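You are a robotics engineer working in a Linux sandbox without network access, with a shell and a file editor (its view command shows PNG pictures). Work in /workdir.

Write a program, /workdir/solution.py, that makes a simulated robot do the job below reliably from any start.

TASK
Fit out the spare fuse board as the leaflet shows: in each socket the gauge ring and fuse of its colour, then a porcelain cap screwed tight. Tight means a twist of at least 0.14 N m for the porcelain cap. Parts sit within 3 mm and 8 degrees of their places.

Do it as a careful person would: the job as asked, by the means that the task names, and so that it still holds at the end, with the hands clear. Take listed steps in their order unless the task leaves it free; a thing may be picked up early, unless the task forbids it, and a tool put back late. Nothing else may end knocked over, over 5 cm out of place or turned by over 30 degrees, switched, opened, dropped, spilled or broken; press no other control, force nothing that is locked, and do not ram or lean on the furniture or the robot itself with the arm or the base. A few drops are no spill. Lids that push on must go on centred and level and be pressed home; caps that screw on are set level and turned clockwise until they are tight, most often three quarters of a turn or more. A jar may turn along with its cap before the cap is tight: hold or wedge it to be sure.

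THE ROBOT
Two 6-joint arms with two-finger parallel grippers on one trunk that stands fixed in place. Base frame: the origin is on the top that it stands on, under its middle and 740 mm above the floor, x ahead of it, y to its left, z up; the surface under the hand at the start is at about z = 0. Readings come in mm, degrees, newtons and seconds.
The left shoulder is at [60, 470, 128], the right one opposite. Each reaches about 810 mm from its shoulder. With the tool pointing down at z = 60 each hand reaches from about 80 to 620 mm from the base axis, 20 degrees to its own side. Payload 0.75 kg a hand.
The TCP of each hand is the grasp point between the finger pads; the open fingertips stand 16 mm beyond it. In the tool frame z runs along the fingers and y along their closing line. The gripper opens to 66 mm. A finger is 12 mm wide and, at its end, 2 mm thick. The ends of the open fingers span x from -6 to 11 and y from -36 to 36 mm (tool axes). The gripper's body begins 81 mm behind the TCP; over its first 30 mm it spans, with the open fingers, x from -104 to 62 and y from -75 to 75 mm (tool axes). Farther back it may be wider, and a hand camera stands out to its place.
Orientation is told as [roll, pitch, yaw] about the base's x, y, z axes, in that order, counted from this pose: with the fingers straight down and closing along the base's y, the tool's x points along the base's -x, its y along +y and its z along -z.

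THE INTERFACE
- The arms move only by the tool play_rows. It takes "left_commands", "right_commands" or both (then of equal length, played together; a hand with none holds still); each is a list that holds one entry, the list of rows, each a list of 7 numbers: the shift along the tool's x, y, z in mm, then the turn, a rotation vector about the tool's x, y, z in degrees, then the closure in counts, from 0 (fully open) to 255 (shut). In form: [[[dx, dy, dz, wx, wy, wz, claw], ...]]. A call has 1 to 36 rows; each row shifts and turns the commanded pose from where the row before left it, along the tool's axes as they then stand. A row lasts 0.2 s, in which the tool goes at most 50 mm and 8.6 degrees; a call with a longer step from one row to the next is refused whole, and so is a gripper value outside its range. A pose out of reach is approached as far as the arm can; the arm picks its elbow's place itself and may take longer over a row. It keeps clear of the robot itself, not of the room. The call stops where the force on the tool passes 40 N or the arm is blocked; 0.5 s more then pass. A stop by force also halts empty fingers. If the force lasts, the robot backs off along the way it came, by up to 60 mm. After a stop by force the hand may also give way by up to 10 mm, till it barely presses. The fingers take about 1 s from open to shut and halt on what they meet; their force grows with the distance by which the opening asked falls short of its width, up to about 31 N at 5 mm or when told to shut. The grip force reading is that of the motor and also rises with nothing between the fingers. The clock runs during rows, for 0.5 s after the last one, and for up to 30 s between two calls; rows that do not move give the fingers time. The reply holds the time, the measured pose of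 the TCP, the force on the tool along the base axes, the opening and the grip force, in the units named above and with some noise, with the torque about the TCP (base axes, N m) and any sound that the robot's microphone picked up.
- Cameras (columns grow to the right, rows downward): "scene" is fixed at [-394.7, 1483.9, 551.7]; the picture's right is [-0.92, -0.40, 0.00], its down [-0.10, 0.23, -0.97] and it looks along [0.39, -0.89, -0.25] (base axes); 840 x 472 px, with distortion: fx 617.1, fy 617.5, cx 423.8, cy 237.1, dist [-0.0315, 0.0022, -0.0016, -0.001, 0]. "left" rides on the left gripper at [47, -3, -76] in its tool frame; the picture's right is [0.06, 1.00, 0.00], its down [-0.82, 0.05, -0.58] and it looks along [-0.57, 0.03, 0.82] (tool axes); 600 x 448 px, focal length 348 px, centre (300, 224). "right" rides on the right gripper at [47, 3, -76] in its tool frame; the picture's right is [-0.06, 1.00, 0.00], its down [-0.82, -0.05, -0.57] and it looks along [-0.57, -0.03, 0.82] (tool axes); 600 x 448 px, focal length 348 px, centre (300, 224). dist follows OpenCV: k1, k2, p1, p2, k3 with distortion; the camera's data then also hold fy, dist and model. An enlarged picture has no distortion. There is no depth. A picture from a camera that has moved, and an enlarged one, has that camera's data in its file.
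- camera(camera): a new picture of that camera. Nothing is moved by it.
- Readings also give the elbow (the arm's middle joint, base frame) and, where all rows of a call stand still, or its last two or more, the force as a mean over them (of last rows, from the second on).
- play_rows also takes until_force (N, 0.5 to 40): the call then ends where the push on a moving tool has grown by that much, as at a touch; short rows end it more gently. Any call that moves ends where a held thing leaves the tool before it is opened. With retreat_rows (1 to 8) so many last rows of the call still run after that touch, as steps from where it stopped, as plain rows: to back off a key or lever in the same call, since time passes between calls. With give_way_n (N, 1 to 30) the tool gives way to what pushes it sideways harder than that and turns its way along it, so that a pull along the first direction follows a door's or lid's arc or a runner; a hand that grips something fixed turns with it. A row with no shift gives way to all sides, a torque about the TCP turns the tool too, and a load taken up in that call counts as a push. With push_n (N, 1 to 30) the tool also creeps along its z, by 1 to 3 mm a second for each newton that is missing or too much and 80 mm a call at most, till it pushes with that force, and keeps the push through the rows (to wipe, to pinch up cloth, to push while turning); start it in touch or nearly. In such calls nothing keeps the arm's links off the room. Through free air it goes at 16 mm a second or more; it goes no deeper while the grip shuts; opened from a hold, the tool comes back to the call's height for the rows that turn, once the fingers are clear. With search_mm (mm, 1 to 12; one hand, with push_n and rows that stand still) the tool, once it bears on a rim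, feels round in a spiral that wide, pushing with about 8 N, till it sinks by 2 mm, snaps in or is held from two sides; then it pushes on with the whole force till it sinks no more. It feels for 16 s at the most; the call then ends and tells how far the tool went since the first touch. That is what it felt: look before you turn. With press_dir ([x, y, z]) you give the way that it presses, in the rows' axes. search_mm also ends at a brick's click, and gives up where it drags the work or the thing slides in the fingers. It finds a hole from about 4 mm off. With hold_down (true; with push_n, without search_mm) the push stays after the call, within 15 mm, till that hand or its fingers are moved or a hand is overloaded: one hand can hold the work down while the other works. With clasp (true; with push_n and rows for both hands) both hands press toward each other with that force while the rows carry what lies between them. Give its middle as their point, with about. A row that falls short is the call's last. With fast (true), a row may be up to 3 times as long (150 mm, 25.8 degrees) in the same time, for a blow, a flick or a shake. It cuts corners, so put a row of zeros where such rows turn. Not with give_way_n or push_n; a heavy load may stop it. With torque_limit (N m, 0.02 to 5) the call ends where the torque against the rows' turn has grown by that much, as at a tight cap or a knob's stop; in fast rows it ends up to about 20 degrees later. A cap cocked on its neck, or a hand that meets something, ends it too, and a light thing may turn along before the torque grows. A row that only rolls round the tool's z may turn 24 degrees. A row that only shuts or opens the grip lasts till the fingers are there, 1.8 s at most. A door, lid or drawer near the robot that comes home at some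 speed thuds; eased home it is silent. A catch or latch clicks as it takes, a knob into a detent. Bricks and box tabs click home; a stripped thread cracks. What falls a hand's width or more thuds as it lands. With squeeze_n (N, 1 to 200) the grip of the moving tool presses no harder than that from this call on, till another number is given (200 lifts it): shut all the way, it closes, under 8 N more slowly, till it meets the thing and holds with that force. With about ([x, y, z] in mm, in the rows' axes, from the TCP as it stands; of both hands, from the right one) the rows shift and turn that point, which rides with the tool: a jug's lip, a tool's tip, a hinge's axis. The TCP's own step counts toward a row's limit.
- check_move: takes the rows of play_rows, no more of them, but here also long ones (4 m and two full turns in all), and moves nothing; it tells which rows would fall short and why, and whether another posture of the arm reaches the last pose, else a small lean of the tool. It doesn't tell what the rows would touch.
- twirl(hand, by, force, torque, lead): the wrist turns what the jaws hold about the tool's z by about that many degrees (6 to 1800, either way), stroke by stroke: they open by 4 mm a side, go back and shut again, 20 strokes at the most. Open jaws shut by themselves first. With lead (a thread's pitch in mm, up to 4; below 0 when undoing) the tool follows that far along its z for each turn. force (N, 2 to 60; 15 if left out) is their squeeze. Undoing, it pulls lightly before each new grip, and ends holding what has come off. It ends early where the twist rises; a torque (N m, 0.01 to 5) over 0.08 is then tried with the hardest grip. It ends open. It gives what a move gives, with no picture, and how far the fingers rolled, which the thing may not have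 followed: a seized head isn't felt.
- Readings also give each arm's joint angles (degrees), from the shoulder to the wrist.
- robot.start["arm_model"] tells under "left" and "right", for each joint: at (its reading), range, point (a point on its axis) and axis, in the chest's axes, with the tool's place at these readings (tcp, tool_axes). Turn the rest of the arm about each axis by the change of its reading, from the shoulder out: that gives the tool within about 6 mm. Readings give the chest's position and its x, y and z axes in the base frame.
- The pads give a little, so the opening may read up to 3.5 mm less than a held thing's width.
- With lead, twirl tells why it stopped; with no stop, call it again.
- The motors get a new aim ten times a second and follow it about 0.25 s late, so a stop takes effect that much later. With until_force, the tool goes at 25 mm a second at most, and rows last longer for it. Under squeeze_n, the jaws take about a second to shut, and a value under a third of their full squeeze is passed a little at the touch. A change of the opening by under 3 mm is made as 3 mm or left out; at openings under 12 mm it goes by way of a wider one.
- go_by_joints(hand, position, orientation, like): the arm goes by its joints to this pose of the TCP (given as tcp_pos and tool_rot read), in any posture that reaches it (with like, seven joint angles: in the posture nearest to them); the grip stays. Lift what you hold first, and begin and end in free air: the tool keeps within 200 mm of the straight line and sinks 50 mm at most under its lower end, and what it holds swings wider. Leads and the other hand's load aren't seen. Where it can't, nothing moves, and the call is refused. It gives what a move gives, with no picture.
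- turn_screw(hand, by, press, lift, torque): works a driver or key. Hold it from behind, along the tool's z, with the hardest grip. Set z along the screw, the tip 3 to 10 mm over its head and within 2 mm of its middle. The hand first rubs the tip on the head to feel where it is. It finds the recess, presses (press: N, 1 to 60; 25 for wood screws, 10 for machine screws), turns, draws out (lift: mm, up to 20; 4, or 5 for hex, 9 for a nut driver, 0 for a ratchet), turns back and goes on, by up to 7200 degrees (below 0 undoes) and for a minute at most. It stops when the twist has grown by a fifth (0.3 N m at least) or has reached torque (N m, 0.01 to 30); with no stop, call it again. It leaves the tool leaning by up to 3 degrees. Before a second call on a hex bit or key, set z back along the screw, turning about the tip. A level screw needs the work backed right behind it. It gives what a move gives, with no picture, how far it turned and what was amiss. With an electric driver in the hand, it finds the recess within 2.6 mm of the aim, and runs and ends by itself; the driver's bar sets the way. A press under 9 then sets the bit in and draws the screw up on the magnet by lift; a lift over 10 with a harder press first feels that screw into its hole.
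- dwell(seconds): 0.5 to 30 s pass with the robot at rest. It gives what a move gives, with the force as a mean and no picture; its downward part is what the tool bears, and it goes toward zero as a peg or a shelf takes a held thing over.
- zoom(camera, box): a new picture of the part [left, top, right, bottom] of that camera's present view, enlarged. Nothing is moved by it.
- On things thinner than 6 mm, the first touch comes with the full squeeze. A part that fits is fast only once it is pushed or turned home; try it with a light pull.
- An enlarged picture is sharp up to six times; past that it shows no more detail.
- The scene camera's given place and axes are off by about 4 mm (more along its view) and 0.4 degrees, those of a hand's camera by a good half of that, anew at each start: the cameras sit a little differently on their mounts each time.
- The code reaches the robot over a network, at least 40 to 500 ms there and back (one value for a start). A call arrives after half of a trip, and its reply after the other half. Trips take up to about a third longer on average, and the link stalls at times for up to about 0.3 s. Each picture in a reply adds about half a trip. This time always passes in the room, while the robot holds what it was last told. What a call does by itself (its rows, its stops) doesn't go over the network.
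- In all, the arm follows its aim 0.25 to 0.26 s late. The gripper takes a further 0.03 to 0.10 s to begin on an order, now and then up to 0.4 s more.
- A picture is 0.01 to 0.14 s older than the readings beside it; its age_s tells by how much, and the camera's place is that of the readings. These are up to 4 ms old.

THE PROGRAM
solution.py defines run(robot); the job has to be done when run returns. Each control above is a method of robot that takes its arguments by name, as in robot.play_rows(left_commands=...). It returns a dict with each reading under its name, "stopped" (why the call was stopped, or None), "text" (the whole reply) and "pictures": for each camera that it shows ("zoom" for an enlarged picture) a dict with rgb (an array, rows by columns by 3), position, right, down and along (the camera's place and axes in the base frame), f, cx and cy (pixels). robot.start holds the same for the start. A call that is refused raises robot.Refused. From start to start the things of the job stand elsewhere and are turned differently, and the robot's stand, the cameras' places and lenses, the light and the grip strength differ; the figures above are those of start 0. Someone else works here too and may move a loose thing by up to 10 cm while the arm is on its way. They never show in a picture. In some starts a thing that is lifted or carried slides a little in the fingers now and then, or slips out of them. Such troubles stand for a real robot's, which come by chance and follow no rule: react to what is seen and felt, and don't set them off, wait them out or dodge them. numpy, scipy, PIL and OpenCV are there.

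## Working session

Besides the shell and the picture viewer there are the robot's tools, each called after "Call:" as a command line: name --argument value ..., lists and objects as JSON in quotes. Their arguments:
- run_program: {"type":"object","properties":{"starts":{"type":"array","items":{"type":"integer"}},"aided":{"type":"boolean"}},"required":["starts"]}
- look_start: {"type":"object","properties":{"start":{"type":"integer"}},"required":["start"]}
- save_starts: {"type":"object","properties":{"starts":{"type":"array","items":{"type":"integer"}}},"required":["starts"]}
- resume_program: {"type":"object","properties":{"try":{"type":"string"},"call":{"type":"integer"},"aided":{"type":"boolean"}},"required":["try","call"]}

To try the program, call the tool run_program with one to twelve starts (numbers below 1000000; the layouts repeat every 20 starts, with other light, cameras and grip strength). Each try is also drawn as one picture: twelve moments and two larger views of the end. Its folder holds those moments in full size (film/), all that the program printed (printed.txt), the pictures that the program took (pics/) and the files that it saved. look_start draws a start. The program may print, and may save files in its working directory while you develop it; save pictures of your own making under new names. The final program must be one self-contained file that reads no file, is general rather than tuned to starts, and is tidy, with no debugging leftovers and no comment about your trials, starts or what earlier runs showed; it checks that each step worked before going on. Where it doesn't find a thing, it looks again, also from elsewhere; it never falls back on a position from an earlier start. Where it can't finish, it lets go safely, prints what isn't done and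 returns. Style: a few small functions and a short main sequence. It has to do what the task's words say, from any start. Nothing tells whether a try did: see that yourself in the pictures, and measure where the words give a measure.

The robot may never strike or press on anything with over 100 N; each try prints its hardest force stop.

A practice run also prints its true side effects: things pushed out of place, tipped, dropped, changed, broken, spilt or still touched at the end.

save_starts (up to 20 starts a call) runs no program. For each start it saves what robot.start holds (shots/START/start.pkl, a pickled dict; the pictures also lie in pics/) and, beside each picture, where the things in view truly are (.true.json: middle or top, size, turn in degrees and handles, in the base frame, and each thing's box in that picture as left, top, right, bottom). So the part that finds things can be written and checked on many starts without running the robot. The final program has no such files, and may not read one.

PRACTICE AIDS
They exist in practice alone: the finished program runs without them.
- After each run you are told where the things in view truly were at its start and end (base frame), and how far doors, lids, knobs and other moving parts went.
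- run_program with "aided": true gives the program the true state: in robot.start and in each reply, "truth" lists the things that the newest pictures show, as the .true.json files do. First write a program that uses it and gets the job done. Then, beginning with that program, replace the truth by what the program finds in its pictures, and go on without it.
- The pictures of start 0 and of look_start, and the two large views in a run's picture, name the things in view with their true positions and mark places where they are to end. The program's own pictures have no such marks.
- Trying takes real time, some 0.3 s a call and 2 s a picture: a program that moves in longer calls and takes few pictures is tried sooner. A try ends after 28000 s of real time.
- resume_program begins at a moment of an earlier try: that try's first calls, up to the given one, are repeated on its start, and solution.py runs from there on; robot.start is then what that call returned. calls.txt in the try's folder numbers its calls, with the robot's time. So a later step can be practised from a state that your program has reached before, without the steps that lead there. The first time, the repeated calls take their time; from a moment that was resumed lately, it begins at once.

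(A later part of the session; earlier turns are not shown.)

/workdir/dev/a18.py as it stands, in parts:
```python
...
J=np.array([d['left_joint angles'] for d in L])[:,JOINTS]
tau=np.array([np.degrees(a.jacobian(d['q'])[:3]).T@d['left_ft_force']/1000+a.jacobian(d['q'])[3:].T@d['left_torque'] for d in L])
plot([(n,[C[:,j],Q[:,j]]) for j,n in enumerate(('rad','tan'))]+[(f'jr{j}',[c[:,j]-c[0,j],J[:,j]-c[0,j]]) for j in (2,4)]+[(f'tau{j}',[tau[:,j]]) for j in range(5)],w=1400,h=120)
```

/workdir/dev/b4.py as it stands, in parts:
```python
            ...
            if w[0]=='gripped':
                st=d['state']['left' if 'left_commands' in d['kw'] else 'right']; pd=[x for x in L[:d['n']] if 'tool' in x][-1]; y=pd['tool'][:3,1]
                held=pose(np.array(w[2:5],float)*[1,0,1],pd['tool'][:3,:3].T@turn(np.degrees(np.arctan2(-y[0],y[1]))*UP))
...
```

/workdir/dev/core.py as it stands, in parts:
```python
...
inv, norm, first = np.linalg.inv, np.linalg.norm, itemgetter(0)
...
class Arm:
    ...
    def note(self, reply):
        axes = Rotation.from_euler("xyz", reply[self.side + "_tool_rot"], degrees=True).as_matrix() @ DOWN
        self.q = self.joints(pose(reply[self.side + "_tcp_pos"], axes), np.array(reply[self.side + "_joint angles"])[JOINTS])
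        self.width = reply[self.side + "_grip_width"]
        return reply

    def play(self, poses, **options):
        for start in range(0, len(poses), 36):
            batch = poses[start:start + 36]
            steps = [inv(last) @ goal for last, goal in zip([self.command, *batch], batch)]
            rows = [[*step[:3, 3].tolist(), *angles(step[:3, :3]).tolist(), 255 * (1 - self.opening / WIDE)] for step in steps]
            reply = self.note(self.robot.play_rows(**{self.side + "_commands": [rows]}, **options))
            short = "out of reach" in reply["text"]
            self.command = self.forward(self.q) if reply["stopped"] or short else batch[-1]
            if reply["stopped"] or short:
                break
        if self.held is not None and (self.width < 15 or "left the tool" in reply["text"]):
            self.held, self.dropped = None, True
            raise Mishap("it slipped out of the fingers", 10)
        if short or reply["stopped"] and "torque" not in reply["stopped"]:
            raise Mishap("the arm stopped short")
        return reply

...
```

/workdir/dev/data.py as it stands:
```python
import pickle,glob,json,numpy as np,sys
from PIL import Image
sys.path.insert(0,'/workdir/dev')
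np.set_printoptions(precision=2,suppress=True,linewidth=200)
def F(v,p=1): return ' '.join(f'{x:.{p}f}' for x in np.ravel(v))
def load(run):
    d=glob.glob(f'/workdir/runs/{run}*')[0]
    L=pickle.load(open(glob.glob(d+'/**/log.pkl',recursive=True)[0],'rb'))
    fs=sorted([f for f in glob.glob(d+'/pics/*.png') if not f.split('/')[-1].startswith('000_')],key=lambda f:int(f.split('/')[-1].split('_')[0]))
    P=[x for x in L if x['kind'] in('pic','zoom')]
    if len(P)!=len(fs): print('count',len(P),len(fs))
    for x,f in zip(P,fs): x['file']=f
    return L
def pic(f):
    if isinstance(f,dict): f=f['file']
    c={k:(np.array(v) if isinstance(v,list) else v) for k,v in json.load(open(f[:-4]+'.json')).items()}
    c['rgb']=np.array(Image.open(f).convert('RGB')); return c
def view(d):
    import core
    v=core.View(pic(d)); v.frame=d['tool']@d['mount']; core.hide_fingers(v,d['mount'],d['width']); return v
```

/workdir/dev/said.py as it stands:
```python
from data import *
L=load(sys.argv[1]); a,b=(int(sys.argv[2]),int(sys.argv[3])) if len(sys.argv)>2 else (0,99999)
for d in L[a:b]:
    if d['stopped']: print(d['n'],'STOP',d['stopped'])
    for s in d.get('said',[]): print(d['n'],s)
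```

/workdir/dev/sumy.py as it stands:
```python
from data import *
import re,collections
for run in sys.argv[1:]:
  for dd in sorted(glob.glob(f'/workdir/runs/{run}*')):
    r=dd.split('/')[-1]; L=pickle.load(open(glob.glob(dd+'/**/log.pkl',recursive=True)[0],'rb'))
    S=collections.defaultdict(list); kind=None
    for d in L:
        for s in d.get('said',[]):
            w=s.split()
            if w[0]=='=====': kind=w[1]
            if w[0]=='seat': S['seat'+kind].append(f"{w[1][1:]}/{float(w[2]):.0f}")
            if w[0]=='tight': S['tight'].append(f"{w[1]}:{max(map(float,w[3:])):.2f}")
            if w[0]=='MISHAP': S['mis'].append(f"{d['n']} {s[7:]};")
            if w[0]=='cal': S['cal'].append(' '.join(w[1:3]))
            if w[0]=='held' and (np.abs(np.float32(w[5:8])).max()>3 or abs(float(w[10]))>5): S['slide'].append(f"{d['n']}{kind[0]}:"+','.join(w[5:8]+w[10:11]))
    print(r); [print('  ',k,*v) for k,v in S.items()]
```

Call:
run_program --starts '[11,13,15,17,19,20,22,23,24,26,27,29]' --aided true

```text
start 11: the program ran to its end; ended at 1406 s after 828 calls; force stops 0; side effects: none; picture: runs/020_start11/film.png
truly, at the start (base frame, mm): spare fuse board middle [380.0, -62.0, 27.0], turned -90.0 degrees; gauge ring middle [311.0, 236.0, 12.0], turned -89.0 degrees; fuse cartridge middle [465.0, 297.0, 32.0], turned -89.0 degrees; gauge ring middle [380.0, 361.0, 12.0], turned -89.0 degrees; fuse cartridge middle [466.0, 209.0, 32.0], turned -89.0 degrees; gauge ring middle [345.0, 296.0, 12.0], turned -89.0 degrees; fuse cartridge middle [465.0, 385.0, 32.0], turned -89.0 degrees; gauge ring middle [310.0, 356.0, 12.0], turned -89.0 degrees; fuse cartridge middle [466.0, 253.0, 32.0], turned -89.0 degrees; gauge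 ring middle [381.0, 231.0, 12.0], turned -89.0 degrees; fuse cartridge middle [465.0, 341.0, 32.0], turned -89.0 degrees; porcelain cap middle [113.0, -284.0, 19.0], turned 35.0 degrees; porcelain cap middle [286.0, -415.0, 24.0], turned 38.0 degrees; porcelain cap middle [360.0, -382.0, 24.0], turned -90.0 degrees; porcelain cap middle [425.0, -322.0, 24.0], turned -90.0 degrees; fuse tray middle [410.0, 296.0, 11.0], turned -89.0 degrees
truly, at the end (base frame, mm): spare fuse board middle [377.0, -60.0, 27.0], turned -89.0 degrees; fuse cartridge middle [389.0, 65.0, 53.0], turned -90.0 degrees; fuse cartridge middle [390.0, 2.0, 53.0], turned -143.0 degrees; gauge ring middle [391.0, -61.0, 35.0], turned 118.0 degrees; fuse cartridge middle [391.0, -60.0, 53.0], turned -151.0 degrees; gauge ring middle [392.0, -123.0, 35.0], turned 108.0 degrees; fuse cartridge middle [392.0, -123.0, 53.0], turned 88.0 degrees; porcelain cap middle [391.0, -60.0, 63.0], turned -129.0 degrees; porcelain cap middle [390.0, 3.0, 63.0], turned 45.0 degrees; porcelain cap middle [389.0, 66.0, 63.0], turned -15.0 degrees; porcelain cap middle [392.0, -186.0, 63.0], turned 178.0 degrees; porcelain cap middle [392.0, -123.0, 63.0], turned -177.0 degrees; porcelain cap tray middle [385.0, -382.0, 7.0], turned -90.0 degrees; fuse tray middle [404.0, 299.0, 11.0], turned -89.0 degrees; yellow t-shirt middle [442.0, 549.0, 32.0], its own corners (two of the hem, then the upper outer ends) [[521.0, 553.0, 1.0], [449.0, 545.0, 1.0], [393.0, 647.0, 1.0], [496.0, 472.0, 1.0]], the middle of its top edge [358.0, 571.0, 5.0], 20% lying open
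All rings, fuses and caps are fitted.

start 13: the program ran to its end; ended at 1522 s after 756 calls; force stops 0; side effects: none; picture: runs/020_start13/film.png
truly, at the start (base frame, mm): spare fuse board middle [325.0, -12.0, 27.0], turned -90.0 degrees; gauge ring middle [263.0, 267.0, 12.0], turned -87.0 degrees; fuse cartridge middle [414.0, 335.0, 32.0], turned -87.0 degrees; gauge ring middle [326.0, 395.0, 12.0], turned -87.0 degrees; fuse cartridge middle [419.0, 247.0, 32.0], turned -87.0 degrees; gauge ring middle [294.0, 328.0, 12.0], turned -87.0 degrees; fuse cartridge middle [410.0, 423.0, 32.0], turned -87.0 degrees; gauge ring middle [256.0, 387.0, 12.0], turned -87.0 degrees; fuse cartridge middle [417.0, 291.0, 32.0], turned -87.0 degrees; gauge ring middle [333.0, 265.0, 12.0], turned -87.0 degrees; fuse cartridge middle [412.0, 379.0, 32.0], turned -87.0 degrees; porcelain cap middle [210.0, -374.0, 24.0], turned 173.0 degrees; porcelain cap middle [310.0, -332.0, 24.0], turned -90.0 degrees; porcelain cap middle [375.0, -272.0, 24.0], turned -90.0 degrees; porcelain cap middle [375.0, -392.0, 24.0], turned -90.0 degrees; fuse board leaflet middle [585.0, -12.0, 133.0], turned -90.0 degrees
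truly, at the end (base frame, mm): spare fuse board middle [323.0, -13.0, 27.0], turned -90.0 degrees; fuse cartridge middle [337.0, 113.0, 53.0], turned -87.0 degrees; fuse cartridge middle [337.0, 49.0, 53.0], turned -87.0 degrees; gauge ring middle [337.0, -14.0, 35.0], turned -115.0 degrees; fuse cartridge middle [337.0, -13.0, 53.0], turned -148.0 degrees; gauge ring middle [336.0, -76.0, 35.0], turned 105.0 degrees; fuse cartridge middle [336.0, -76.0, 53.0], turned -151.0 degrees; porcelain cap middle [336.0, -76.0, 63.0], turned 53.0 degrees; porcelain cap middle [337.0, -13.0, 63.0], turned 21.0 degrees; porcelain cap middle [337.0, 113.0, 63.0], turned -19.0 degrees; porcelain cap middle [336.0, -139.0, 63.0], turned 179.0 degrees; porcelain cap middle [337.0, 50.0, 63.0], turned 10.0 degrees; porcelain cap tray middle [335.0, -332.0, 7.0], turned -90.0 degrees; fuse tray middle [353.0, 334.0, 11.0], turned -87.0 degrees; yellow t-shirt middle [392.0, 599.0, 32.0], its own corners (two of the hem, then the upper outer ends) [[471.0, 603.0, 1.0], [399.0, 595.0, 1.0], [343.0, 697.0, 1.0], [446.0, 522.0, 1.0]], the middle of its top edge [308.0, 621.0, 5.0], 20% lying open
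All rings, fuses and caps are fitted.

start 15: the program ran to its end; ended at 1294 s after 808 calls; force stops 0; side effects: none; picture: runs/020_start15/film.png
truly, at the start (base frame, mm): spare fuse board middle [347.0, 1.0, 27.0], turned -88.0 degrees; gauge ring middle [235.0, 248.0, 12.0], turned -90.0 degrees; fuse cartridge middle [390.0, 308.0, 32.0], turned -90.0 degrees; gauge ring middle [305.0, 373.0, 12.0], turned -90.0 degrees; fuse cartridge middle [390.0, 220.0, 32.0], turned -90.0 degrees; gauge ring middle [270.0, 308.0, 12.0], turned -90.0 degrees; fuse cartridge middle [390.0, 396.0, 32.0], turned -90.0 degrees; gauge ring middle [235.0, 368.0, 12.0], turned -90.0 degrees; fuse cartridge middle [390.0, 264.0, 32.0], turned -90.0 degrees; gauge ring middle [305.0, 243.0, 12.0], turned -90.0 degrees; fuse cartridge middle [390.0, 352.0, 32.0], turned -90.0 degrees; porcelain cap middle [233.0, -343.0, 24.0], turned -179.0 degrees; porcelain cap middle [310.0, -332.0, 24.0], turned -90.0 degrees; porcelain cap middle [375.0, -272.0, 24.0], turned -90.0 degrees; porcelain cap middle [375.0, -392.0, 24.0], turned -90.0 degrees; fuse board leaflet middle [596.0, 18.0, 133.0], turned -91.0 degrees
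truly, at the end (base frame, mm): spare fuse board middle [344.0, 1.0, 27.0], turned -89.0 degrees; fuse cartridge middle [355.0, 64.0, 53.0], turned -91.0 degrees; fuse cartridge middle [358.0, 2.0, 53.0], turned -153.0 degrees; fuse cartridge middle [359.0, -61.0, 53.0], turned -167.0 degrees; porcelain cap middle [358.0, 2.0, 63.0], turned 97.0 degrees; porcelain cap middle [359.0, -61.0, 63.0], turned 58.0 degrees; porcelain cap middle [354.0, 127.0, 63.0], turned -26.0 degrees; porcelain cap middle [361.0, -124.0, 63.0], turned 179.0 degrees; porcelain cap middle [356.0, 64.0, 63.0], turned 2.0 degrees; porcelain cap tray middle [335.0, -332.0, 7.0], turned -90.0 degrees; fuse tray middle [326.0, 312.0, 11.0], turned -90.0 degrees; yellow t-shirt middle [392.0, 599.0, 32.0], its own corners (two of the hem, then the upper outer ends) [[471.0, 603.0, 1.0], [399.0, 595.0, 1.0], [343.0, 697.0, 1.0], [447.0, 522.0, 1.0]], the middle of its top edge [308.0, 621.0, 5.0], 20% lying open
All rings, fuses and caps are fitted.

start 17: the program ran to its end; ended at 1401 s after 813 calls; force stops 0; side effects: none; picture: runs/020_start17/film.png
truly, at the start (base frame, mm): spare fuse board middle [408.0, -45.0, 27.0], turned -87.0 degrees; gauge ring middle [285.0, 198.0, 12.0], turned -90.0 degrees; fuse cartridge middle [440.0, 258.0, 32.0], turned -90.0 degrees; gauge ring middle [355.0, 323.0, 12.0], turned -90.0 degrees; fuse cartridge middle [440.0, 170.0, 32.0], turned -90.0 degrees; gauge ring middle [320.0, 258.0, 12.0], turned -90.0 degrees; fuse cartridge middle [440.0, 346.0, 32.0], turned -90.0 degrees; gauge ring middle [285.0, 318.0, 12.0], turned -90.0 degrees; fuse cartridge middle [440.0, 214.0, 32.0], turned -90.0 degrees; gauge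 ring middle [355.0, 193.0, 12.0], turned -90.0 degrees; fuse cartridge middle [440.0, 302.0, 32.0], turned -90.0 degrees; porcelain cap middle [304.0, -433.0, 24.0], turned 86.0 degrees; porcelain cap middle [111.0, -260.0, 19.0], turned 27.0 degrees; porcelain cap middle [360.0, -382.0, 24.0], turned -90.0 degrees; porcelain cap middle [425.0, -322.0, 24.0], turned -90.0 degrees; porcelain cap middle [425.0, -442.0, 24.0], turned -90.0 degrees
truly, at the end (base frame, mm): spare fuse board middle [403.0, -44.0, 27.0], turned -86.0 degrees; fuse cartridge middle [408.0, 82.0, 53.0], turned -90.0 degrees; fuse cartridge middle [413.0, 20.0, 53.0], turned -129.0 degrees; gauge ring middle [417.0, -44.0, 35.0], turned 126.0 degrees; fuse cartridge middle [418.0, -43.0, 53.0], turned -144.0 degrees; gauge ring middle [422.0, -106.0, 35.0], turned 127.0 degrees; fuse cartridge middle [422.0, -106.0, 53.0], turned 88.0 degrees; porcelain cap middle [413.0, 19.0, 63.0], turned 97.0 degrees; porcelain cap middle [417.0, -43.0, 63.0], turned -111.0 degrees; porcelain cap middle [408.0, 82.0, 63.0], turned -12.0 degrees; porcelain cap middle [426.0, -169.0, 63.0], turned -175.0 degrees; porcelain cap middle [422.0, -106.0, 63.0], turned -179.0 degrees; porcelain cap tray middle [385.0, -382.0, 7.0], turned -90.0 degrees; fuse tray middle [380.0, 260.0, 11.0], turned -90.0 degrees; yellow t-shirt middle [442.0, 549.0, 32.0], its own corners (two of the hem, then the upper outer ends) [[521.0, 553.0, 1.0], [449.0, 545.0, 1.0], [393.0, 647.0, 1.0], [496.0, 472.0, 1.0]], the middle of its top edge [358.0, 571.0, 5.0], 20% lying open
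ring for the grey socket: it is not where it was
All rings, fuses and caps are fitted.

start 19: the program ran to its end; ended at 1420 s after 762 calls; force stops 0; side effects: none; picture: runs/020_start19/film.png
truly, at the start (base frame, mm): spare fuse board middle [402.0, 57.0, 27.0], turned -90.0 degrees; gauge ring middle [285.0, 298.0, 12.0], turned -90.0 degrees; fuse cartridge middle [440.0, 358.0, 32.0], turned -90.0 degrees; gauge ring middle [355.0, 423.0, 12.0], turned -90.0 degrees; fuse cartridge middle [440.0, 270.0, 32.0], turned -90.0 degrees; gauge ring middle [320.0, 358.0, 12.0], turned -90.0 degrees; fuse cartridge middle [440.0, 446.0, 32.0], turned -90.0 degrees; gauge ring middle [285.0, 418.0, 12.0], turned -90.0 degrees; fuse cartridge middle [440.0, 314.0, 32.0], turned -90.0 degrees; gauge ring middle [355.0, 293.0, 12.0], turned -90.0 degrees; fuse cartridge middle [440.0, 402.0, 32.0], turned -90.0 degrees; porcelain cap middle [274.0, -357.0, 24.0], turned -97.0 degrees; porcelain cap middle [118.0, -316.0, 19.0], turned 81.0 degrees; porcelain cap middle [360.0, -282.0, 24.0], turned -90.0 degrees; porcelain cap middle [425.0, -222.0, 24.0], turned -90.0 degrees; porcelain cap middle [425.0, -342.0, 24.0], turned -90.0 degrees
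truly, at the end (base frame, mm): spare fuse board middle [399.0, 56.0, 27.0], turned -91.0 degrees; fuse cartridge middle [415.0, 119.0, 53.0], turned -90.0 degrees; fuse cartridge middle [413.0, 56.0, 53.0], turned -135.0 degrees; fuse cartridge middle [412.0, -7.0, 53.0], turned -140.0 degrees; porcelain cap middle [416.0, 182.0, 63.0], turned -33.0 degrees; porcelain cap middle [413.0, 56.0, 63.0], turned 97.0 degrees; porcelain cap middle [415.0, 119.0, 63.0], turned -26.0 degrees; porcelain cap middle [412.0, -7.0, 63.0], turned -148.0 degrees; porcelain cap middle [410.0, -70.0, 63.0], turned -178.0 degrees; fuse tray middle [381.0, 359.0, 11.0], turned -90.0 degrees; porcelain cap tray middle [385.0, -282.0, 7.0], turned -90.0 degrees; yellow t-shirt middle [442.0, 649.0, 32.0], its own corners (two of the hem, then the upper outer ends) [[521.0, 653.0, 1.0], [449.0, 645.0, 1.0], [393.0, 747.0, 1.0], [497.0, 572.0, 1.0]], the middle of its top edge [358.0, 671.0, 5.0], 20% lying open
All rings, fuses and caps are fitted.

start 20: the program ran to its end; ended at 1400 s after 867 calls; force stops 0; side effects: none; picture: runs/020_start20/film.png
truly, at the start (base frame, mm): spare fuse board middle [405.0, -56.0, 27.0], turned -89.0 degrees; gauge ring middle [289.0, 231.0, 12.0], turned -86.0 degrees; fuse cartridge middle [439.0, 302.0, 32.0], turned -86.0 degrees; gauge ring middle [349.0, 360.0, 12.0], turned -86.0 degrees; fuse cartridge middle [445.0, 214.0, 32.0], turned -86.0 degrees; gauge ring middle [319.0, 293.0, 12.0], turned -86.0 degrees; fuse cartridge middle [432.0, 390.0, 32.0], turned -86.0 degrees; gauge ring middle [280.0, 350.0, 12.0], turned -86.0 degrees; fuse cartridge middle [442.0, 258.0, 32.0], turned -86.0 degrees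; gauge ring middle [359.0, 231.0, 12.0], turned -86.0 degrees; fuse cartridge middle [436.0, 346.0, 32.0], turned -86.0 degrees; porcelain cap middle [259.0, -363.0, 24.0], turned -91.0 degrees; porcelain cap middle [222.0, -465.0, 24.0], turned -82.0 degrees; porcelain cap middle [322.0, -424.0, 24.0], turned -91.0 degrees; porcelain cap middle [389.0, -365.0, 24.0], turned -91.0 degrees; porcelain cap middle [386.0, -485.0, 24.0], turned -91.0 degrees
truly, at the end (base frame, mm): spare fuse board middle [397.0, -51.0, 27.0], turned -87.0 degrees; fuse cartridge middle [405.0, 75.0, 53.0], turned -85.0 degrees; fuse cartridge middle [408.0, 12.0, 53.0], turned -135.0 degrees; gauge ring middle [410.0, -50.0, 35.0], turned 177.0 degrees; fuse cartridge middle [410.0, -50.0, 53.0], turned -127.0 degrees; gauge ring middle [414.0, -113.0, 35.0], turned 120.0 degrees; fuse cartridge middle [414.0, -114.0, 53.0], turned 96.0 degrees; porcelain cap middle [404.0, 76.0, 63.0], turned -22.0 degrees; porcelain cap middle [414.0, -113.0, 63.0], turned -174.0 degrees; porcelain cap middle [417.0, -176.0, 63.0], turned 167.0 degrees; porcelain cap middle [408.0, 13.0, 63.0], turned -76.0 degrees; porcelain cap middle [411.0, -50.0, 63.0], turned -133.0 degrees; porcelain cap tray middle [347.0, -424.0, 7.0], turned -91.0 degrees; fuse tray middle [379.0, 300.0, 11.0], turned -86.0 degrees; yellow t-shirt middle [442.0, 549.0, 32.0], its own corners (two of the hem, then the upper outer ends) [[521.0, 553.0, 1.0], [449.0, 545.0, 1.0], [393.0, 647.0, 1.0], [497.0, 472.0, 1.0]], the middle of its top edge [358.0, 571.0, 5.0], 20% lying open; fuse board leaflet middle [628.0, -164.0, 133.0], turned -90.0 degrees
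cap for the red socket: the thread does not take
All rings, fuses and caps are fitted.

start 22: the program ran to its end; ended at 1395 s after 837 calls; force stops 0; side effects: none; picture: runs/020_start22/film.png
truly, at the start (base frame, mm): spare fuse board middle [392.0, 60.0, 27.0], turned -89.0 degrees; gauge ring middle [285.0, 298.0, 12.0], turned -90.0 degrees; fuse cartridge middle [440.0, 358.0, 32.0], turned -90.0 degrees; gauge ring middle [355.0, 423.0, 12.0], turned -90.0 degrees; fuse cartridge middle [440.0, 270.0, 32.0], turned -90.0 degrees; gauge ring middle [320.0, 358.0, 12.0], turned -90.0 degrees; fuse cartridge middle [440.0, 446.0, 32.0], turned -90.0 degrees; gauge ring middle [285.0, 418.0, 12.0], turned -90.0 degrees; fuse cartridge middle [440.0, 314.0, 32.0], turned -90.0 degrees; gauge ring middle [355.0, 293.0, 12.0], turned -90.0 degrees; fuse cartridge middle [440.0, 402.0, 32.0], turned -90.0 degrees; porcelain cap middle [277.0, -298.0, 24.0], turned 126.0 degrees; porcelain cap middle [180.0, -244.0, 19.0], turned -93.0 degrees; porcelain cap middle [360.0, -282.0, 24.0], turned -90.0 degrees; porcelain cap middle [425.0, -222.0, 24.0], turned -90.0 degrees; porcelain cap middle [425.0, -342.0, 24.0], turned -90.0 degrees
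truly, at the end (base frame, mm): spare fuse board middle [382.0, 67.0, 27.0], turned -91.0 degrees; fuse cartridge middle [397.0, 130.0, 53.0], turned -88.0 degrees; fuse cartridge middle [396.0, 68.0, 53.0], turned -93.0 degrees; fuse cartridge middle [395.0, 4.0, 53.0], turned 157.0 degrees; porcelain cap middle [399.0, 193.0, 63.0], turned 177.0 degrees; porcelain cap middle [396.0, 67.0, 63.0], turned -61.0 degrees; porcelain cap middle [397.0, 130.0, 63.0], turned -28.0 degrees; porcelain cap middle [395.0, 4.0, 64.0], turned 18.0 degrees; porcelain cap middle [393.0, -59.0, 63.0], turned 178.0 degrees; fuse tray middle [380.0, 359.0, 11.0], turned -90.0 degrees; porcelain cap tray middle [385.0, -282.0, 7.0], turned -90.0 degrees; yellow t-shirt middle [442.0, 649.0, 32.0], its own corners (two of the hem, then the upper outer ends) [[521.0, 653.0, 1.0], [449.0, 645.0, 1.0], [393.0, 747.0, 1.0], [496.0, 572.0, 1.0]], the middle of its top edge [358.0, 671.0, 5.0], 20% lying open
ring for the grey socket: it is not seated
fuse for the blue socket: the fingers do not get round it
cap for the blue socket: the arm stopped short
All rings, fuses and caps are fitted.

start 23: the program ran to its end; ended at 1408 s after 731 calls; force stops 0; side effects: none; picture: runs/020_start23/film.png
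truly, at the start (base frame, mm): spare fuse board middle [406.0, 52.0, 27.0], turned -97.0 degrees; gauge ring middle [301.0, 328.0, 12.0], turned -90.0 degrees; fuse cartridge middle [456.0, 388.0, 32.0], turned -90.0 degrees; gauge ring middle [371.0, 453.0, 12.0], turned -90.0 degrees; fuse cartridge middle [456.0, 300.0, 32.0], turned -90.0 degrees; gauge ring middle [336.0, 388.0, 12.0], turned -90.0 degrees; fuse cartridge middle [456.0, 476.0, 32.0], turned -90.0 degrees; gauge ring middle [301.0, 448.0, 12.0], turned -90.0 degrees; fuse cartridge middle [456.0, 344.0, 32.0], turned -90.0 degrees; gauge ring middle [371.0, 323.0, 12.0], turned -90.0 degrees; fuse cartridge middle [456.0, 432.0, 32.0], turned -90.0 degrees; porcelain cap middle [103.0, -314.0, 19.0], turned -13.0 degrees; porcelain cap middle [360.0, -282.0, 24.0], turned -90.0 degrees; porcelain cap middle [425.0, -222.0, 24.0], turned -90.0 degrees; porcelain cap middle [425.0, -342.0, 24.0], turned -90.0 degrees; fuse tray middle [401.0, 388.0, 11.0], turned -90.0 degrees
truly, at the end (base frame, mm): spare fuse board middle [404.0, 53.0, 27.0], turned -97.0 degrees; fuse cartridge middle [426.0, 113.0, 53.0], turned -89.0 degrees; fuse cartridge middle [418.0, 52.0, 53.0], turned -104.0 degrees; fuse cartridge middle [411.0, -12.0, 53.0], turned -146.0 degrees; porcelain cap middle [418.0, 51.0, 63.0], turned -11.0 degrees; porcelain cap middle [434.0, 176.0, 63.0], turned -26.0 degrees; porcelain cap middle [426.0, 114.0, 63.0], turned -27.0 degrees; porcelain cap middle [411.0, -11.0, 63.0], turned -139.0 degrees; porcelain cap middle [403.0, -74.0, 63.0], turned 180.0 degrees; porcelain cap tray middle [385.0, -282.0, 7.0], turned -90.0 degrees; fuse tray middle [391.0, 391.0, 11.0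], turned -90.0 degrees; yellow t-shirt middle [442.0, 649.0, 32.0], its own corners (two of the hem, then the upper outer ends) [[521.0, 653.0, 1.0], [449.0, 645.0, 1.0], [393.0, 747.0, 1.0], [496.0, 572.0, 1.0]], the middle of its top edge [358.0, 671.0, 5.0], 20% lying open
All rings, fuses and caps are fitted.

start 24: the program ran to its end; ended at 1333 s after 809 calls; force stops 0; side effects: none; picture: runs/020_start24/film.png
truly, at the start (base frame, mm): spare fuse board middle [408.0, -8.0, 27.0], turned -97.0 degrees; gauge ring middle [285.0, 248.0, 12.0], turned -90.0 degrees; fuse cartridge middle [440.0, 308.0, 32.0], turned -90.0 degrees; gauge ring middle [355.0, 373.0, 12.0], turned -90.0 degrees; fuse cartridge middle [440.0, 220.0, 32.0], turned -90.0 degrees; gauge ring middle [320.0, 308.0, 12.0], turned -90.0 degrees; fuse cartridge middle [440.0, 396.0, 32.0], turned -90.0 degrees; gauge ring middle [285.0, 368.0, 12.0], turned -90.0 degrees; fuse cartridge middle [440.0, 264.0, 32.0], turned -90.0 degrees; gauge ring middle [355.0, 243.0, 12.0], turned -90.0 degrees; fuse cartridge middle [440.0, 352.0, 32.0], turned -90.0 degrees; porcelain cap middle [264.0, -333.0, 24.0], turned -17.0 degrees; porcelain cap middle [258.0, -407.0, 24.0], turned -79.0 degrees; porcelain cap middle [360.0, -332.0, 24.0], turned -90.0 degrees; porcelain cap middle [425.0, -392.0, 24.0], turned -90.0 degrees; porcelain cap tray middle [385.0, -332.0, 7.0], turned -90.0 degrees
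truly, at the end (base frame, mm): spare fuse board middle [405.0, -9.0, 27.0], turned -97.0 degrees; fuse cartridge middle [434.0, 114.0, 53.0], turned -66.0 degrees; fuse cartridge middle [426.0, 52.0, 53.0], turned -136.0 degrees; gauge ring middle [419.0, -10.0, 35.0], turned 168.0 degrees; fuse cartridge middle [419.0, -11.0, 53.0], turned -139.0 degrees; gauge ring middle [412.0, -73.0, 35.0], turned 108.0 degrees; fuse cartridge middle [412.0, -73.0, 53.0], turned 88.0 degrees; porcelain cap middle [426.0, 52.0, 63.0], turned -21.0 degrees; porcelain cap middle [404.0, -136.0, 63.0], turned 168.0 degrees; porcelain cap middle [434.0, 114.0, 63.0], turned -12.0 degrees; porcelain cap middle [419.0, -11.0, 63.0], turned -156.0 degrees; porcelain cap middle [412.0, -74.0, 63.0], turned 179.0 degrees; porcelain cap tray middle [385.0, -332.0, 7.0], turned -90.0 degrees; fuse tray middle [380.0, 310.0, 11.0], turned -90.0 degrees; yellow t-shirt middle [442.0, 599.0, 32.0], its own corners (two of the hem, then the upper outer ends) [[521.0, 603.0, 1.0], [449.0, 595.0, 1.0], [393.0, 697.0, 1.0], [497.0, 522.0, 1.0]], the middle of its top edge [358.0, 621.0, 5.0], 20% lying open
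All rings, fuses and caps are fitted.

start 26: the program ran to its end; ended at 1289 s after 809 calls; force stops 0; side effects: none; picture: runs/020_start26/film.png
truly, at the start (base frame, mm): spare fuse board middle [325.0, -12.0, 27.0], turned -90.0 degrees; gauge ring middle [235.0, 248.0, 12.0], turned -90.0 degrees; fuse cartridge middle [390.0, 308.0, 32.0], turned -90.0 degrees; gauge ring middle [305.0, 373.0, 12.0], turned -90.0 degrees; fuse cartridge middle [390.0, 220.0, 32.0], turned -90.0 degrees; gauge ring middle [270.0, 308.0, 12.0], turned -90.0 degrees; fuse cartridge middle [390.0, 396.0, 32.0], turned -90.0 degrees; gauge ring middle [235.0, 368.0, 12.0], turned -90.0 degrees; fuse cartridge middle [390.0, 264.0, 32.0], turned -90.0 degrees; gauge ring middle [305.0, 243.0, 12.0], turned -90.0 degrees; fuse cartridge middle [390.0, 352.0, 32.0], turned -90.0 degrees; porcelain cap middle [240.0, -322.0, 24.0], turned -21.0 degrees; porcelain cap middle [94.0, -335.0, 19.0], turned -6.0 degrees; porcelain cap middle [310.0, -332.0, 24.0], turned -90.0 degrees; porcelain cap middle [375.0, -272.0, 24.0], turned -90.0 degrees; porcelain cap middle [375.0, -392.0, 24.0], turned -90.0 degrees
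truly, at the end (base frame, mm): spare fuse board middle [323.0, -13.0, 27.0], turned -90.0 degrees; fuse cartridge middle [337.0, 112.0, 53.0], turned -90.0 degrees; fuse cartridge middle [337.0, 50.0, 53.0], turned -102.0 degrees; gauge ring middle [337.0, -13.0, 35.0], turned -107.0 degrees; fuse cartridge middle [337.0, -13.0, 53.0], turned -153.0 degrees; gauge ring middle [336.0, -77.0, 35.0], turned 105.0 degrees; fuse cartridge middle [336.0, -76.0, 53.0], turned -150.0 degrees; porcelain cap middle [336.0, -76.0, 63.0], turned -152.0 degrees; porcelain cap middle [337.0, -13.0, 63.0], turned -132.0 degrees; porcelain cap middle [338.0, 113.0, 63.0], turned -18.0 degrees; porcelain cap middle [336.0, -139.0, 63.0], turned 179.0 degrees; porcelain cap middle [337.0, 50.0, 63.0], turned 9.0 degrees; porcelain cap tray middle [335.0, -332.0, 7.0], turned -90.0 degrees; fuse tray middle [332.0, 309.0, 11.0], turned -90.0 degrees; yellow t-shirt middle [392.0, 599.0, 32.0], its own corners (two of the hem, then the upper outer ends) [[471.0, 603.0, 1.0], [399.0, 595.0, 1.0], [343.0, 697.0, 1.0], [446.0, 522.0, 1.0]], the middle of its top edge [308.0, 621.0, 5.0], 20% lying open
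All rings, fuses and caps are fitted.

start 27: the program ran to its end; ended at 1303 s after 784 calls; force stops 0; side effects: none; picture: runs/020_start27/film.png
truly, at the start (base frame, mm): spare fuse board middle [390.0, 58.0, 27.0], turned -89.0 degrees; gauge ring middle [291.0, 325.0, 12.0], turned -84.0 degrees; fuse cartridge middle [439.0, 400.0, 32.0], turned -84.0 degrees; gauge ring middle [348.0, 456.0, 12.0], turned -84.0 degrees; fuse cartridge middle [448.0, 312.0, 32.0], turned -84.0 degrees; gauge ring middle [320.0, 388.0, 12.0], turned -84.0 degrees; fuse cartridge middle [431.0, 487.0, 32.0], turned -84.0 degrees; gauge ring middle [279.0, 444.0, 12.0], turned -84.0 degrees; fuse cartridge middle [444.0, 356.0, 32.0], turned -84.0 degrees; gauge ring middle [361.0, 327.0, 12.0], turned -84.0 degrees; fuse cartridge middle [435.0, 444.0, 32.0], turned -84.0 degrees; porcelain cap middle [280.0, -276.0, 24.0], turned -158.0 degrees; porcelain cap middle [201.0, -342.0, 19.0], turned 161.0 degrees; porcelain cap middle [360.0, -282.0, 24.0], turned -90.0 degrees; porcelain cap middle [425.0, -222.0, 24.0], turned -90.0 degrees; porcelain cap middle [425.0, -342.0, 24.0], turned -90.0 degrees
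truly, at the end (base frame, mm): spare fuse board middle [380.0, 64.0, 27.0], turned -91.0 degrees; fuse cartridge middle [396.0, 126.0, 53.0], turned -85.0 degrees; fuse cartridge middle [394.0, 63.0, 53.0], turned -86.0 degrees; fuse cartridge middle [394.0, 1.0, 53.0], turned -143.0 degrees; porcelain cap middle [395.0, 127.0, 63.0], turned -108.0 degrees; porcelain cap middle [394.0, 64.0, 63.0], turned -145.0 degrees; porcelain cap middle [396.0, 190.0, 63.0], turned -31.0 degrees; porcelain cap middle [394.0, 1.0, 63.0], turned -59.0 degrees; porcelain cap middle [393.0, -62.0, 63.0], turned 177.0 degrees; fuse tray middle [380.0, 395.0, 11.0], turned -84.0 degrees; porcelain cap tray middle [385.0, -282.0, 7.0], turned -90.0 degrees; yellow t-shirt middle [442.0, 649.0, 32.0], its own corners (two of the hem, then the upper outer ends) [[521.0, 653.0, 1.0], [449.0, 645.0, 1.0], [393.0, 747.0, 1.0], [496.0, 572.0, 1.0]], the middle of its top edge [358.0, 671.0, 5.0], 20% lying open
cap for the blue socket: the thread does not take
All rings, fuses and caps are fitted.

start 29: the program ran to its end; ended at 1539 s after 863 calls; force stops 0; side effects: none; picture: runs/020_start29/film.png
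truly, at the start (base frame, mm): spare fuse board middle [401.0, -50.0, 27.0], turned -96.0 degrees; gauge ring middle [286.0, 216.0, 12.0], turned -85.0 degrees; fuse cartridge middle [435.0, 290.0, 32.0], turned -85.0 degrees; gauge ring middle [344.0, 347.0, 12.0], turned -85.0 degrees; fuse cartridge middle [443.0, 202.0, 32.0], turned -85.0 degrees; gauge ring middle [315.0, 279.0, 12.0], turned -85.0 degrees; fuse cartridge middle [427.0, 378.0, 32.0], turned -85.0 degrees; gauge ring middle [275.0, 336.0, 12.0], turned -85.0 degrees; fuse cartridge middle [439.0, 246.0, 32.0], turned -85.0 degrees; gauge ring middle [356.0, 217.0, 12.0], turned -85.0 degrees; fuse cartridge middle [431.0, 334.0, 32.0], turned -85.0 degrees; porcelain cap middle [283.0, -360.0, 24.0], turned -85.0 degrees; porcelain cap middle [264.0, -445.0, 24.0], turned -68.0 degrees; porcelain cap middle [353.0, -415.0, 24.0], turned -85.0 degrees; porcelain cap middle [413.0, -350.0, 24.0], turned -85.0 degrees; porcelain cap middle [422.0, -470.0, 24.0], turned -85.0 degrees
truly, at the end (base frame, mm): spare fuse board middle [392.0, -47.0, 27.0], turned -93.0 degrees; fuse cartridge middle [413.0, 78.0, 53.0], turned -81.0 degrees; fuse cartridge middle [409.0, 15.0, 53.0], turned -133.0 degrees; gauge ring middle [406.0, -47.0, 35.0], turned -176.0 degrees; fuse cartridge middle [406.0, -47.0, 53.0], turned -133.0 degrees; gauge ring middle [402.0, -110.0, 35.0], turned 128.0 degrees; fuse cartridge middle [402.0, -110.0, 53.0], turned 96.0 degrees; porcelain cap middle [413.0, 78.0, 63.0], turned -25.0 degrees; porcelain cap middle [402.0, -110.0, 63.0], turned -165.0 degrees; porcelain cap middle [409.0, 16.0, 63.0], turned -53.0 degrees; porcelain cap middle [398.0, -173.0,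 63.0], turned -176.0 degrees; porcelain cap middle [406.0, -47.0, 63.0], turned -130.0 degrees; fuse tray middle [375.0, 288.0, 11.0], turned -85.0 degrees; porcelain cap tray middle [378.0, -413.0, 7.0], turned -85.0 degrees; yellow t-shirt middle [442.0, 549.0, 32.0], its own corners (two of the hem, then the upper outer ends) [[521.0, 553.0, 1.0], [449.0, 545.0, 1.0], [393.0, 647.0, 1.0], [497.0, 472.0, 1.0]], the middle of its top edge [358.0, 571.0, 5.0], 20% lying open
cap for the red socket: the thread does not take
All rings, fuses and caps are fitted.
```

```bash
cd /workdir/dev; python3 sumy.py 020 | grep -v seat | grep -v cal
```

```text
020_start11
   tight 811:0.42 836:0.47 826:0.39 820:0.31 805:0.33
020_start13
   tight 816:0.45 817:0.49 826:0.32 804:0.30 807:0.46
020_start15
   tight 819:0.32 822:0.42 826:0.43 800:0.31 822:0.30
020_start17
   mis 180 ring for the grey socket it is not where it was;
   slide 347f:-0.9,0.1,-5.1,0.1 557c:-0.2,0.1,-7.3,3.0
   tight 808:0.34 834:0.32 818:0.30 822:0.32 835:0.59
020_start19
   tight 811:0.31 820:0.34 819:0.30 818:0.47 820:0.30
020_start20
   tight 817:0.31 28:0.33 812:0.44 820:0.58 829:0.30
   mis 654 cap for the red socket the thread does not take;
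020_start22
   tight 813:0.35 817:0.33 856:0.32 99:0.25 806:0.32
020_start23
   tight 821:0.40 820:0.30 823:0.32 837:0.55 834:0.32
020_start24
   tight 809:0.45 859:0.50 809:0.54 824:0.31 825:0.42
020_start26
   tight 814:0.31 817:0.38 826:0.38 814:0.32 809:0.44
020_start27
   tight 824:0.40 814:0.41 823:0.30 66:0.30 820:0.31
   mis 661 cap for the blue socket the thread does not take;
020_start29
   tight 822:0.32 330:0.53 819:0.47 813:0.55 829:0.34
   mis 644 cap for the red socket the thread does not take;
```

```bash
cd /workdir/dev; cat > cp.py <<'E'
# cp.py RUN a b : calls with the true state of the cap nearest the moving hand and the board
from data import *
L=load(sys.argv[1]); name=sys.argv[4] if len(sys.argv)>4 else 'porcelain cap'
for d in L[int(sys.argv[2]):int(sys.argv[3])]:
    if d['kind'] in('pic','zoom'): print(d['n'],'pic',*d.get('said',[])); continue
    s='left' if 'left_commands' in d['kw'] else 'right'; r=np.array(d['kw'][s+'_commands'][0])
    T=d.get('truth') or []; c=min([t for t in T if t['name']==name],key=lambda t:np.linalg.norm(np.subtract(t['centre'],d[s+'_tcp_pos'])),default=None); b=[t for t in T if 'board' in t['name'] and 'leaf' not in t['name']]
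    print(d['n'],s[0],len(r),'dz',F(r[:,2].sum()),'wz',F(r[:,5].sum(),0),'|',F(d[s+'_tcp_pos']),'|',F(d[s+'_tool_rot'],0),'| f',F(d[s+'_ft_force'],0),'tz',d[s+'_torque'][2],'w',d[s+'_grip_width'],'|',c and (F(c['centre'],0)+f" y{c['yaw']:.0f} t{c['tilt']}"),'|',b and F(b[0]['centre'][:2]+[b[0]['yaw']],0),(d['stopped'] or '')[:30],*[x[:40] for x in d.get('said',[])])
E
python3 cp.py 020_start20 628 672
```

```text
628 l 2 dz 0.0 wz 0 | 420.9 18.8 80.3 | -4 -12 -108 | f -8 9 0 tz -0.06 w 46.3 | 417 8 71 y-36 t0 | 404 -55 -89 
629 l 19 dz 1.6 wz -118 | 421.3 18.4 78.3 | 2 -8 12 | f -12 17 -2 tz -0.03 w 46.3 | 417 8 71 y-36 t0 | 404 -55 -89 
630 l 2 dz -0.0 wz -0 | 421.5 18.9 78.4 | 2 -8 12 | f 9 -12 9 tz 0.0 w 32.5 | 417 8 71 y-37 t0 | 404 -55 -89 
631 l 20 dz -1.3 wz 118 | 418.9 16.7 80.1 | -4 -12 -109 | f -14 14 1 tz 0.11 w 32.5 | 415 8 70 y-157 t0 | 403 -55 -89  stroke 180 -2.1 -0.7 -3.5
632 l 2 dz -0.0 wz -0 | 421.0 16.8 80.1 | -4 -12 -108 | f 2 -1 3 tz -0.09 w 45.5 | 415 8 70 y-157 t0 | 403 -55 -89 
633 l 19 dz 1.7 wz -118 | 421.1 18.0 78.0 | 2 -8 12 | f -12 16 -3 tz -0.06 w 45.5 | 415 8 70 y-157 t0 | 403 -55 -89 
634 l 2 dz 0.0 wz 0 | 421.0 19.3 78.2 | 2 -8 12 | f -9 13 1 tz -0.07 w 32.5 | 415 8 70 y-158 t0 | 403 -55 -89 
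635 l 20 dz -1.3 wz 118 | 417.6 16.4 79.7 | -4 -12 -108 | f -16 17 -2 tz 0.09 w 32.5 | 414 9 68 y82 t0 | 402 -55 -88  stroke 300 -3.4 -1.0 -3.9
636 l 2 dz 0.0 wz -0 | 421.2 18.6 79.9 | -4 -12 -108 | f -13 14 -2 tz -0.01 w 45.5 | 414 9 68 y82 t0 | 402 -55 -88 
637 l 19 dz 1.7 wz -118 | 420.7 17.4 78.5 | 2 -8 12 | f -12 16 -2 tz -0.05 w 45.5 | 414 9 68 y82 t0 | 402 -55 -88 
638 l 2 dz 0.0 wz 0 | 421.4 20.0 78.3 | 2 -8 12 | f -15 19 -0 tz -0.08 w 32.8 | 414 9 68 y82 t0 | 402 -55 -88 
639 l 20 dz -1.3 wz 118 | 416.4 15.3 79.8 | -4 -12 -108 | f -16 17 -0 tz 0.1 w 32.5 | 413 9 67 y-38 t0 | 402 -54 -88  stroke 420 -4.6 -2.2 -3.8
640 l 2 dz 0.0 wz 0 | 420.7 18.5 78.8 | -4 -12 -108 | f -12 13 -1 tz -0.07 w 45.5 | 413 9 67 y-38 t0 | 402 -54 -88 
641 l 19 dz 1.7 wz -118 | 420.9 18.3 77.6 | 2 -8 12 | f -13 18 -3 tz -0.05 w 45.5 | 413 9 67 y-38 t0 | 402 -54 -88 
642 l 2 dz -0.0 wz -0 | 420.5 20.2 77.7 | 3 -8 12 | f 8 -10 10 tz 0.01 w 32.8 | 414 9 67 y-38 t0 | 402 -54 -88 
643 l 20 dz -1.3 wz 118 | 415.8 15.8 79.4 | -4 -12 -109 | f -20 19 1 tz 0.11 w 32.8 | 413 9 66 y-158 t0 | 401 -54 -88  stroke 540 -5.4 -1.6 -4.3
644 l 2 dz 0.0 wz 0 | 420.7 17.6 79.4 | -4 -12 -108 | f -10 11 -1 tz -0.05 w 45.8 | 413 9 66 y-158 t0 | 401 -54 -88 
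645 l 19 dz 1.7 wz -118 | 420.7 17.5 78.5 | 2 -8 12 | f -12 17 -2 tz -0.04 w 45.8 | 413 9 66 y-158 t0 | 401 -54 -88 
646 l 2 dz 0.0 wz -0 | 421.8 21.0 74.7 | 3 -8 12 | f 10 -13 7 tz 0.03 w 32.8 | 413 9 66 y-159 t0 | 401 -54 -88 
647 l 20 dz -1.3 wz 118 | 413.1 15.1 76.6 | -4 -11 -109 | f -20 20 0 tz 0.16 w 32.5 | 411 11 65 y81 t0 | 400 -53 -87  stroke 660 -8.2 -2.0 -7.1
648 l 2 dz 0.0 wz -0 | 420.8 19.2 78.4 | -4 -12 -108 | f -12 12 -1 tz -0.03 w 45.8 | 411 11 65 y81 t0 | 400 -53 -87 
649 l 19 dz 1.7 wz -118 | 421.2 17.9 77.3 | 2 -8 12 | f -12 17 -3 tz -0.09 w 45.5 | 411 11 65 y96 t0 | 400 -53 -87 
650 l 2 dz 0.0 wz -0 | 425.4 22.9 75.7 | 3 -8 12 | f 10 -11 8 tz 0.01 w 32.5 | 411 11 65 y82 t0 | 400 -53 -87 
651 l 20 dz -1.3 wz 118 | 408.6 12.4 77.8 | -4 -12 -109 | f -22 20 0 tz 0.2 w 32.5 | 408 13 64 y-39 t0 | 398 -51 -87  stroke 780 -12.8 -4.9 -5.9
652 l 2 dz -0.0 wz 0 | 417.1 15.9 78.7 | -4 -12 -109 | f -18 17 -3 tz 0.09 w 47.1 | 408 13 64 y-41 t0 | 398 -51 -87 
653 l 19 dz 1.7 wz -118 | 422.1 19.3 77.7 | 2 -8 12 | f -12 17 -2 tz -0.01 w 46.5 | 408 13 64 y-21 t0 | 398 -51 -87 
654 l 2 dz -0.0 wz -0 | 430.2 27.0 77.3 | 3 -8 12 | f -13 22 -1 tz -0.18 w 27.3 | 408 13 64 y-50 t0 | 398 -51 -87  MISHAP cap for the red socket the thread ===== cap 1 1
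655 l 2 dz -0.0 wz -0 | 420.0 17.4 74.1 | 2 -8 12 | f -5 7 -2 tz -0.03 w 50.2 | 408 13 64 y-48 t0 | 398 -51 -87 
656 l 9 dz -46.8 wz -1 | 420.6 17.4 108.9 | -0 -9 12 | f 12 -20 1 tz 0.02 w 50.2 | 408 13 64 y-48 t0 | 398 -51 -87 
657 l 11 dz -111.6 wz 9 | 371.5 48.4 217.9 | -5 4 2 | f 1 -1 -5 tz 0.08 w 66.0 | 405 76 63 y-22 t0 | 398 -51 -87 
658 pic board 274 0.81 d -6.3 5.1 1.6 r 0.2 0.3 2.3
659 l 12 dz 107.7 wz -1 | 417.2 24.6 124.3 | -4 0 3 | f -14 16 -5 tz 0.03 w 66.0 | 408 13 64 y-48 t0 | 398 -51 -87 
660 pic board 87 0.70 d 0.9 0.0 -1.9 r 0.1 0.4 -0.0 seat 0.73 0.0
661 l 16 dz -5.9 wz 52 | 412.7 23.2 116.3 | -2 -5 -48 | f 16 -19 2 tz 0.0 w 49.1 | 408 13 64 y-48 t0 | 398 -51 -87 
662 pic last 417.0 12.2 66.9 121 1.59
663 l 1 dz 11.9 wz -0 | 411.8 24.1 104.2 | -2 -5 -48 | f 16 -18 2 tz 0.02 w 49.1 | 408 13 64 y-48 t0 | 398 -51 -87 
664 l 1 dz 11.9 wz 0 | 412.0 23.7 95.1 | -2 -6 -48 | f 12 -16 2 tz 0.03 w 49.1 | 408 13 64 y-48 t0 | 398 -51 -87 
665 l 1 dz 9.1 wz 0 | 412.5 23.4 88.2 | -2 -6 -48 | f 11 -13 3 tz -0.01 w 49.1 | 408 13 64 y-48 t0 | 398 -51 -87 
666 l 1 dz 5.7 wz -0 | 411.8 23.6 83.0 | -2 -6 -48 | f 10 -12 2 tz -0.03 w 49.1 | 408 13 64 y-48 t0 | 398 -51 -87 
667 l 1 dz 3.1 wz 0 | 412.0 23.7 81.4 | -2 -6 -48 | f 10 -11 2 tz -0.01 w 49.1 | 408 13 64 y-48 t0 | 398 -51 -87 
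668 l 1 dz 2.3 wz 0 | 412.0 23.5 79.8 | -2 -6 -48 | f 8 -10 1 tz 0.0 w 49.1 | 408 13 64 y-48 t0 | 398 -51 -87 
669 l 1 dz 2.0 wz 0 | 411.8 24.0 77.7 | -2 -6 -48 | f 6 -8 1 tz 0.0 w 49.1 | 408 13 64 y-48 t0 | 398 -51 -87 
670 l 1 dz 2.0 wz 0 | 411.9 23.7 77.6 | -2 -6 -48 | f 8 -10 4 tz 0.01 w 49.1 | 408 13 64 y-48 t0 | 398 -51 -87 
671 l 1 dz 2.0 wz 0 | 411.5 24.1 74.7 | -2 -6 -49 | f 6 -8 3 tz 0.0 w 49.1 | 408 13 64 y-48 t0 | 398 -51 -87  descend 9 -0.5 0.1 -2.0 0.0
```

```bash
cd /workdir/dev; python3 sumy.py 020_start22 | grep mis; for r in 22 27 29; do echo $r; python3 said.py 020_start$r | grep -E "stroke|MISHAP|tight" | grep -B7 -A2 "MISHAP cap" | cut -c1-60 | paste -sd'|'; done
```

```text
   mis 177 ring for the grey socket it is not seated; 304 fuse for the blue socket the fingers do not get round it; 698 cap for the blue socket the arm stopped short;
22
603 stroke 700 -4.9 2.8 -2.8|611 tight 856 150 0.00 0.01 0.28 0.32|679 stroke 70 1.1 -0.1 1.7|683 stroke 210 -1.8 -1.0 -4.3|687 stroke 350 -5.9 -1.5 -3.4|691 stroke 490 -10.7 -2.6 -3.9|695 stroke 630 -18.3 -1.9 -8.6|698 MISHAP cap for the blue socket the arm stopped short|719 stroke 70 0.5 -0.7 1.2|730 tight 99 70 0.00 0.14 0.12 0.25 0.09 0.10 0.25 0.07
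27
561 tight 823 150 0.00 0.06 0.29 0.30|638 stroke 70 0.4 0.2 1.4|642 stroke 210 -2.5 -0.6 -1.4|646 stroke 350 -6.1 -2.6 -1.4|650 stroke 490 -5.6 -2.1 -0.9|654 stroke 630 -9.7 -3.1 -1.5|658 stroke 770 -15.6 -3.8 -1.7|661 MISHAP cap for the blue socket the thread does not take|684 tight 66 80 0.00 0.08 0.30|759 stroke 201 0.0 0.1 0.1
29
535 stroke 497 -2.6 0.9 -5.6|541 stroke 797 -3.1 0.8 -5.8|548 tight 822 150 0.00 0.03 0.32|629 stroke 65 -0.9 0.7 1.3|633 stroke 195 -4.4 0.4 -4.4|637 stroke 325 -7.0 0.2 -6.0|641 stroke 455 -13.9 -1.8 -7.7|644 MISHAP cap for the red socket the thread does not take|662 stroke 132 0.7 -0.1 0.9|666 stroke 292 -0.0 -0.5 -1.1
```

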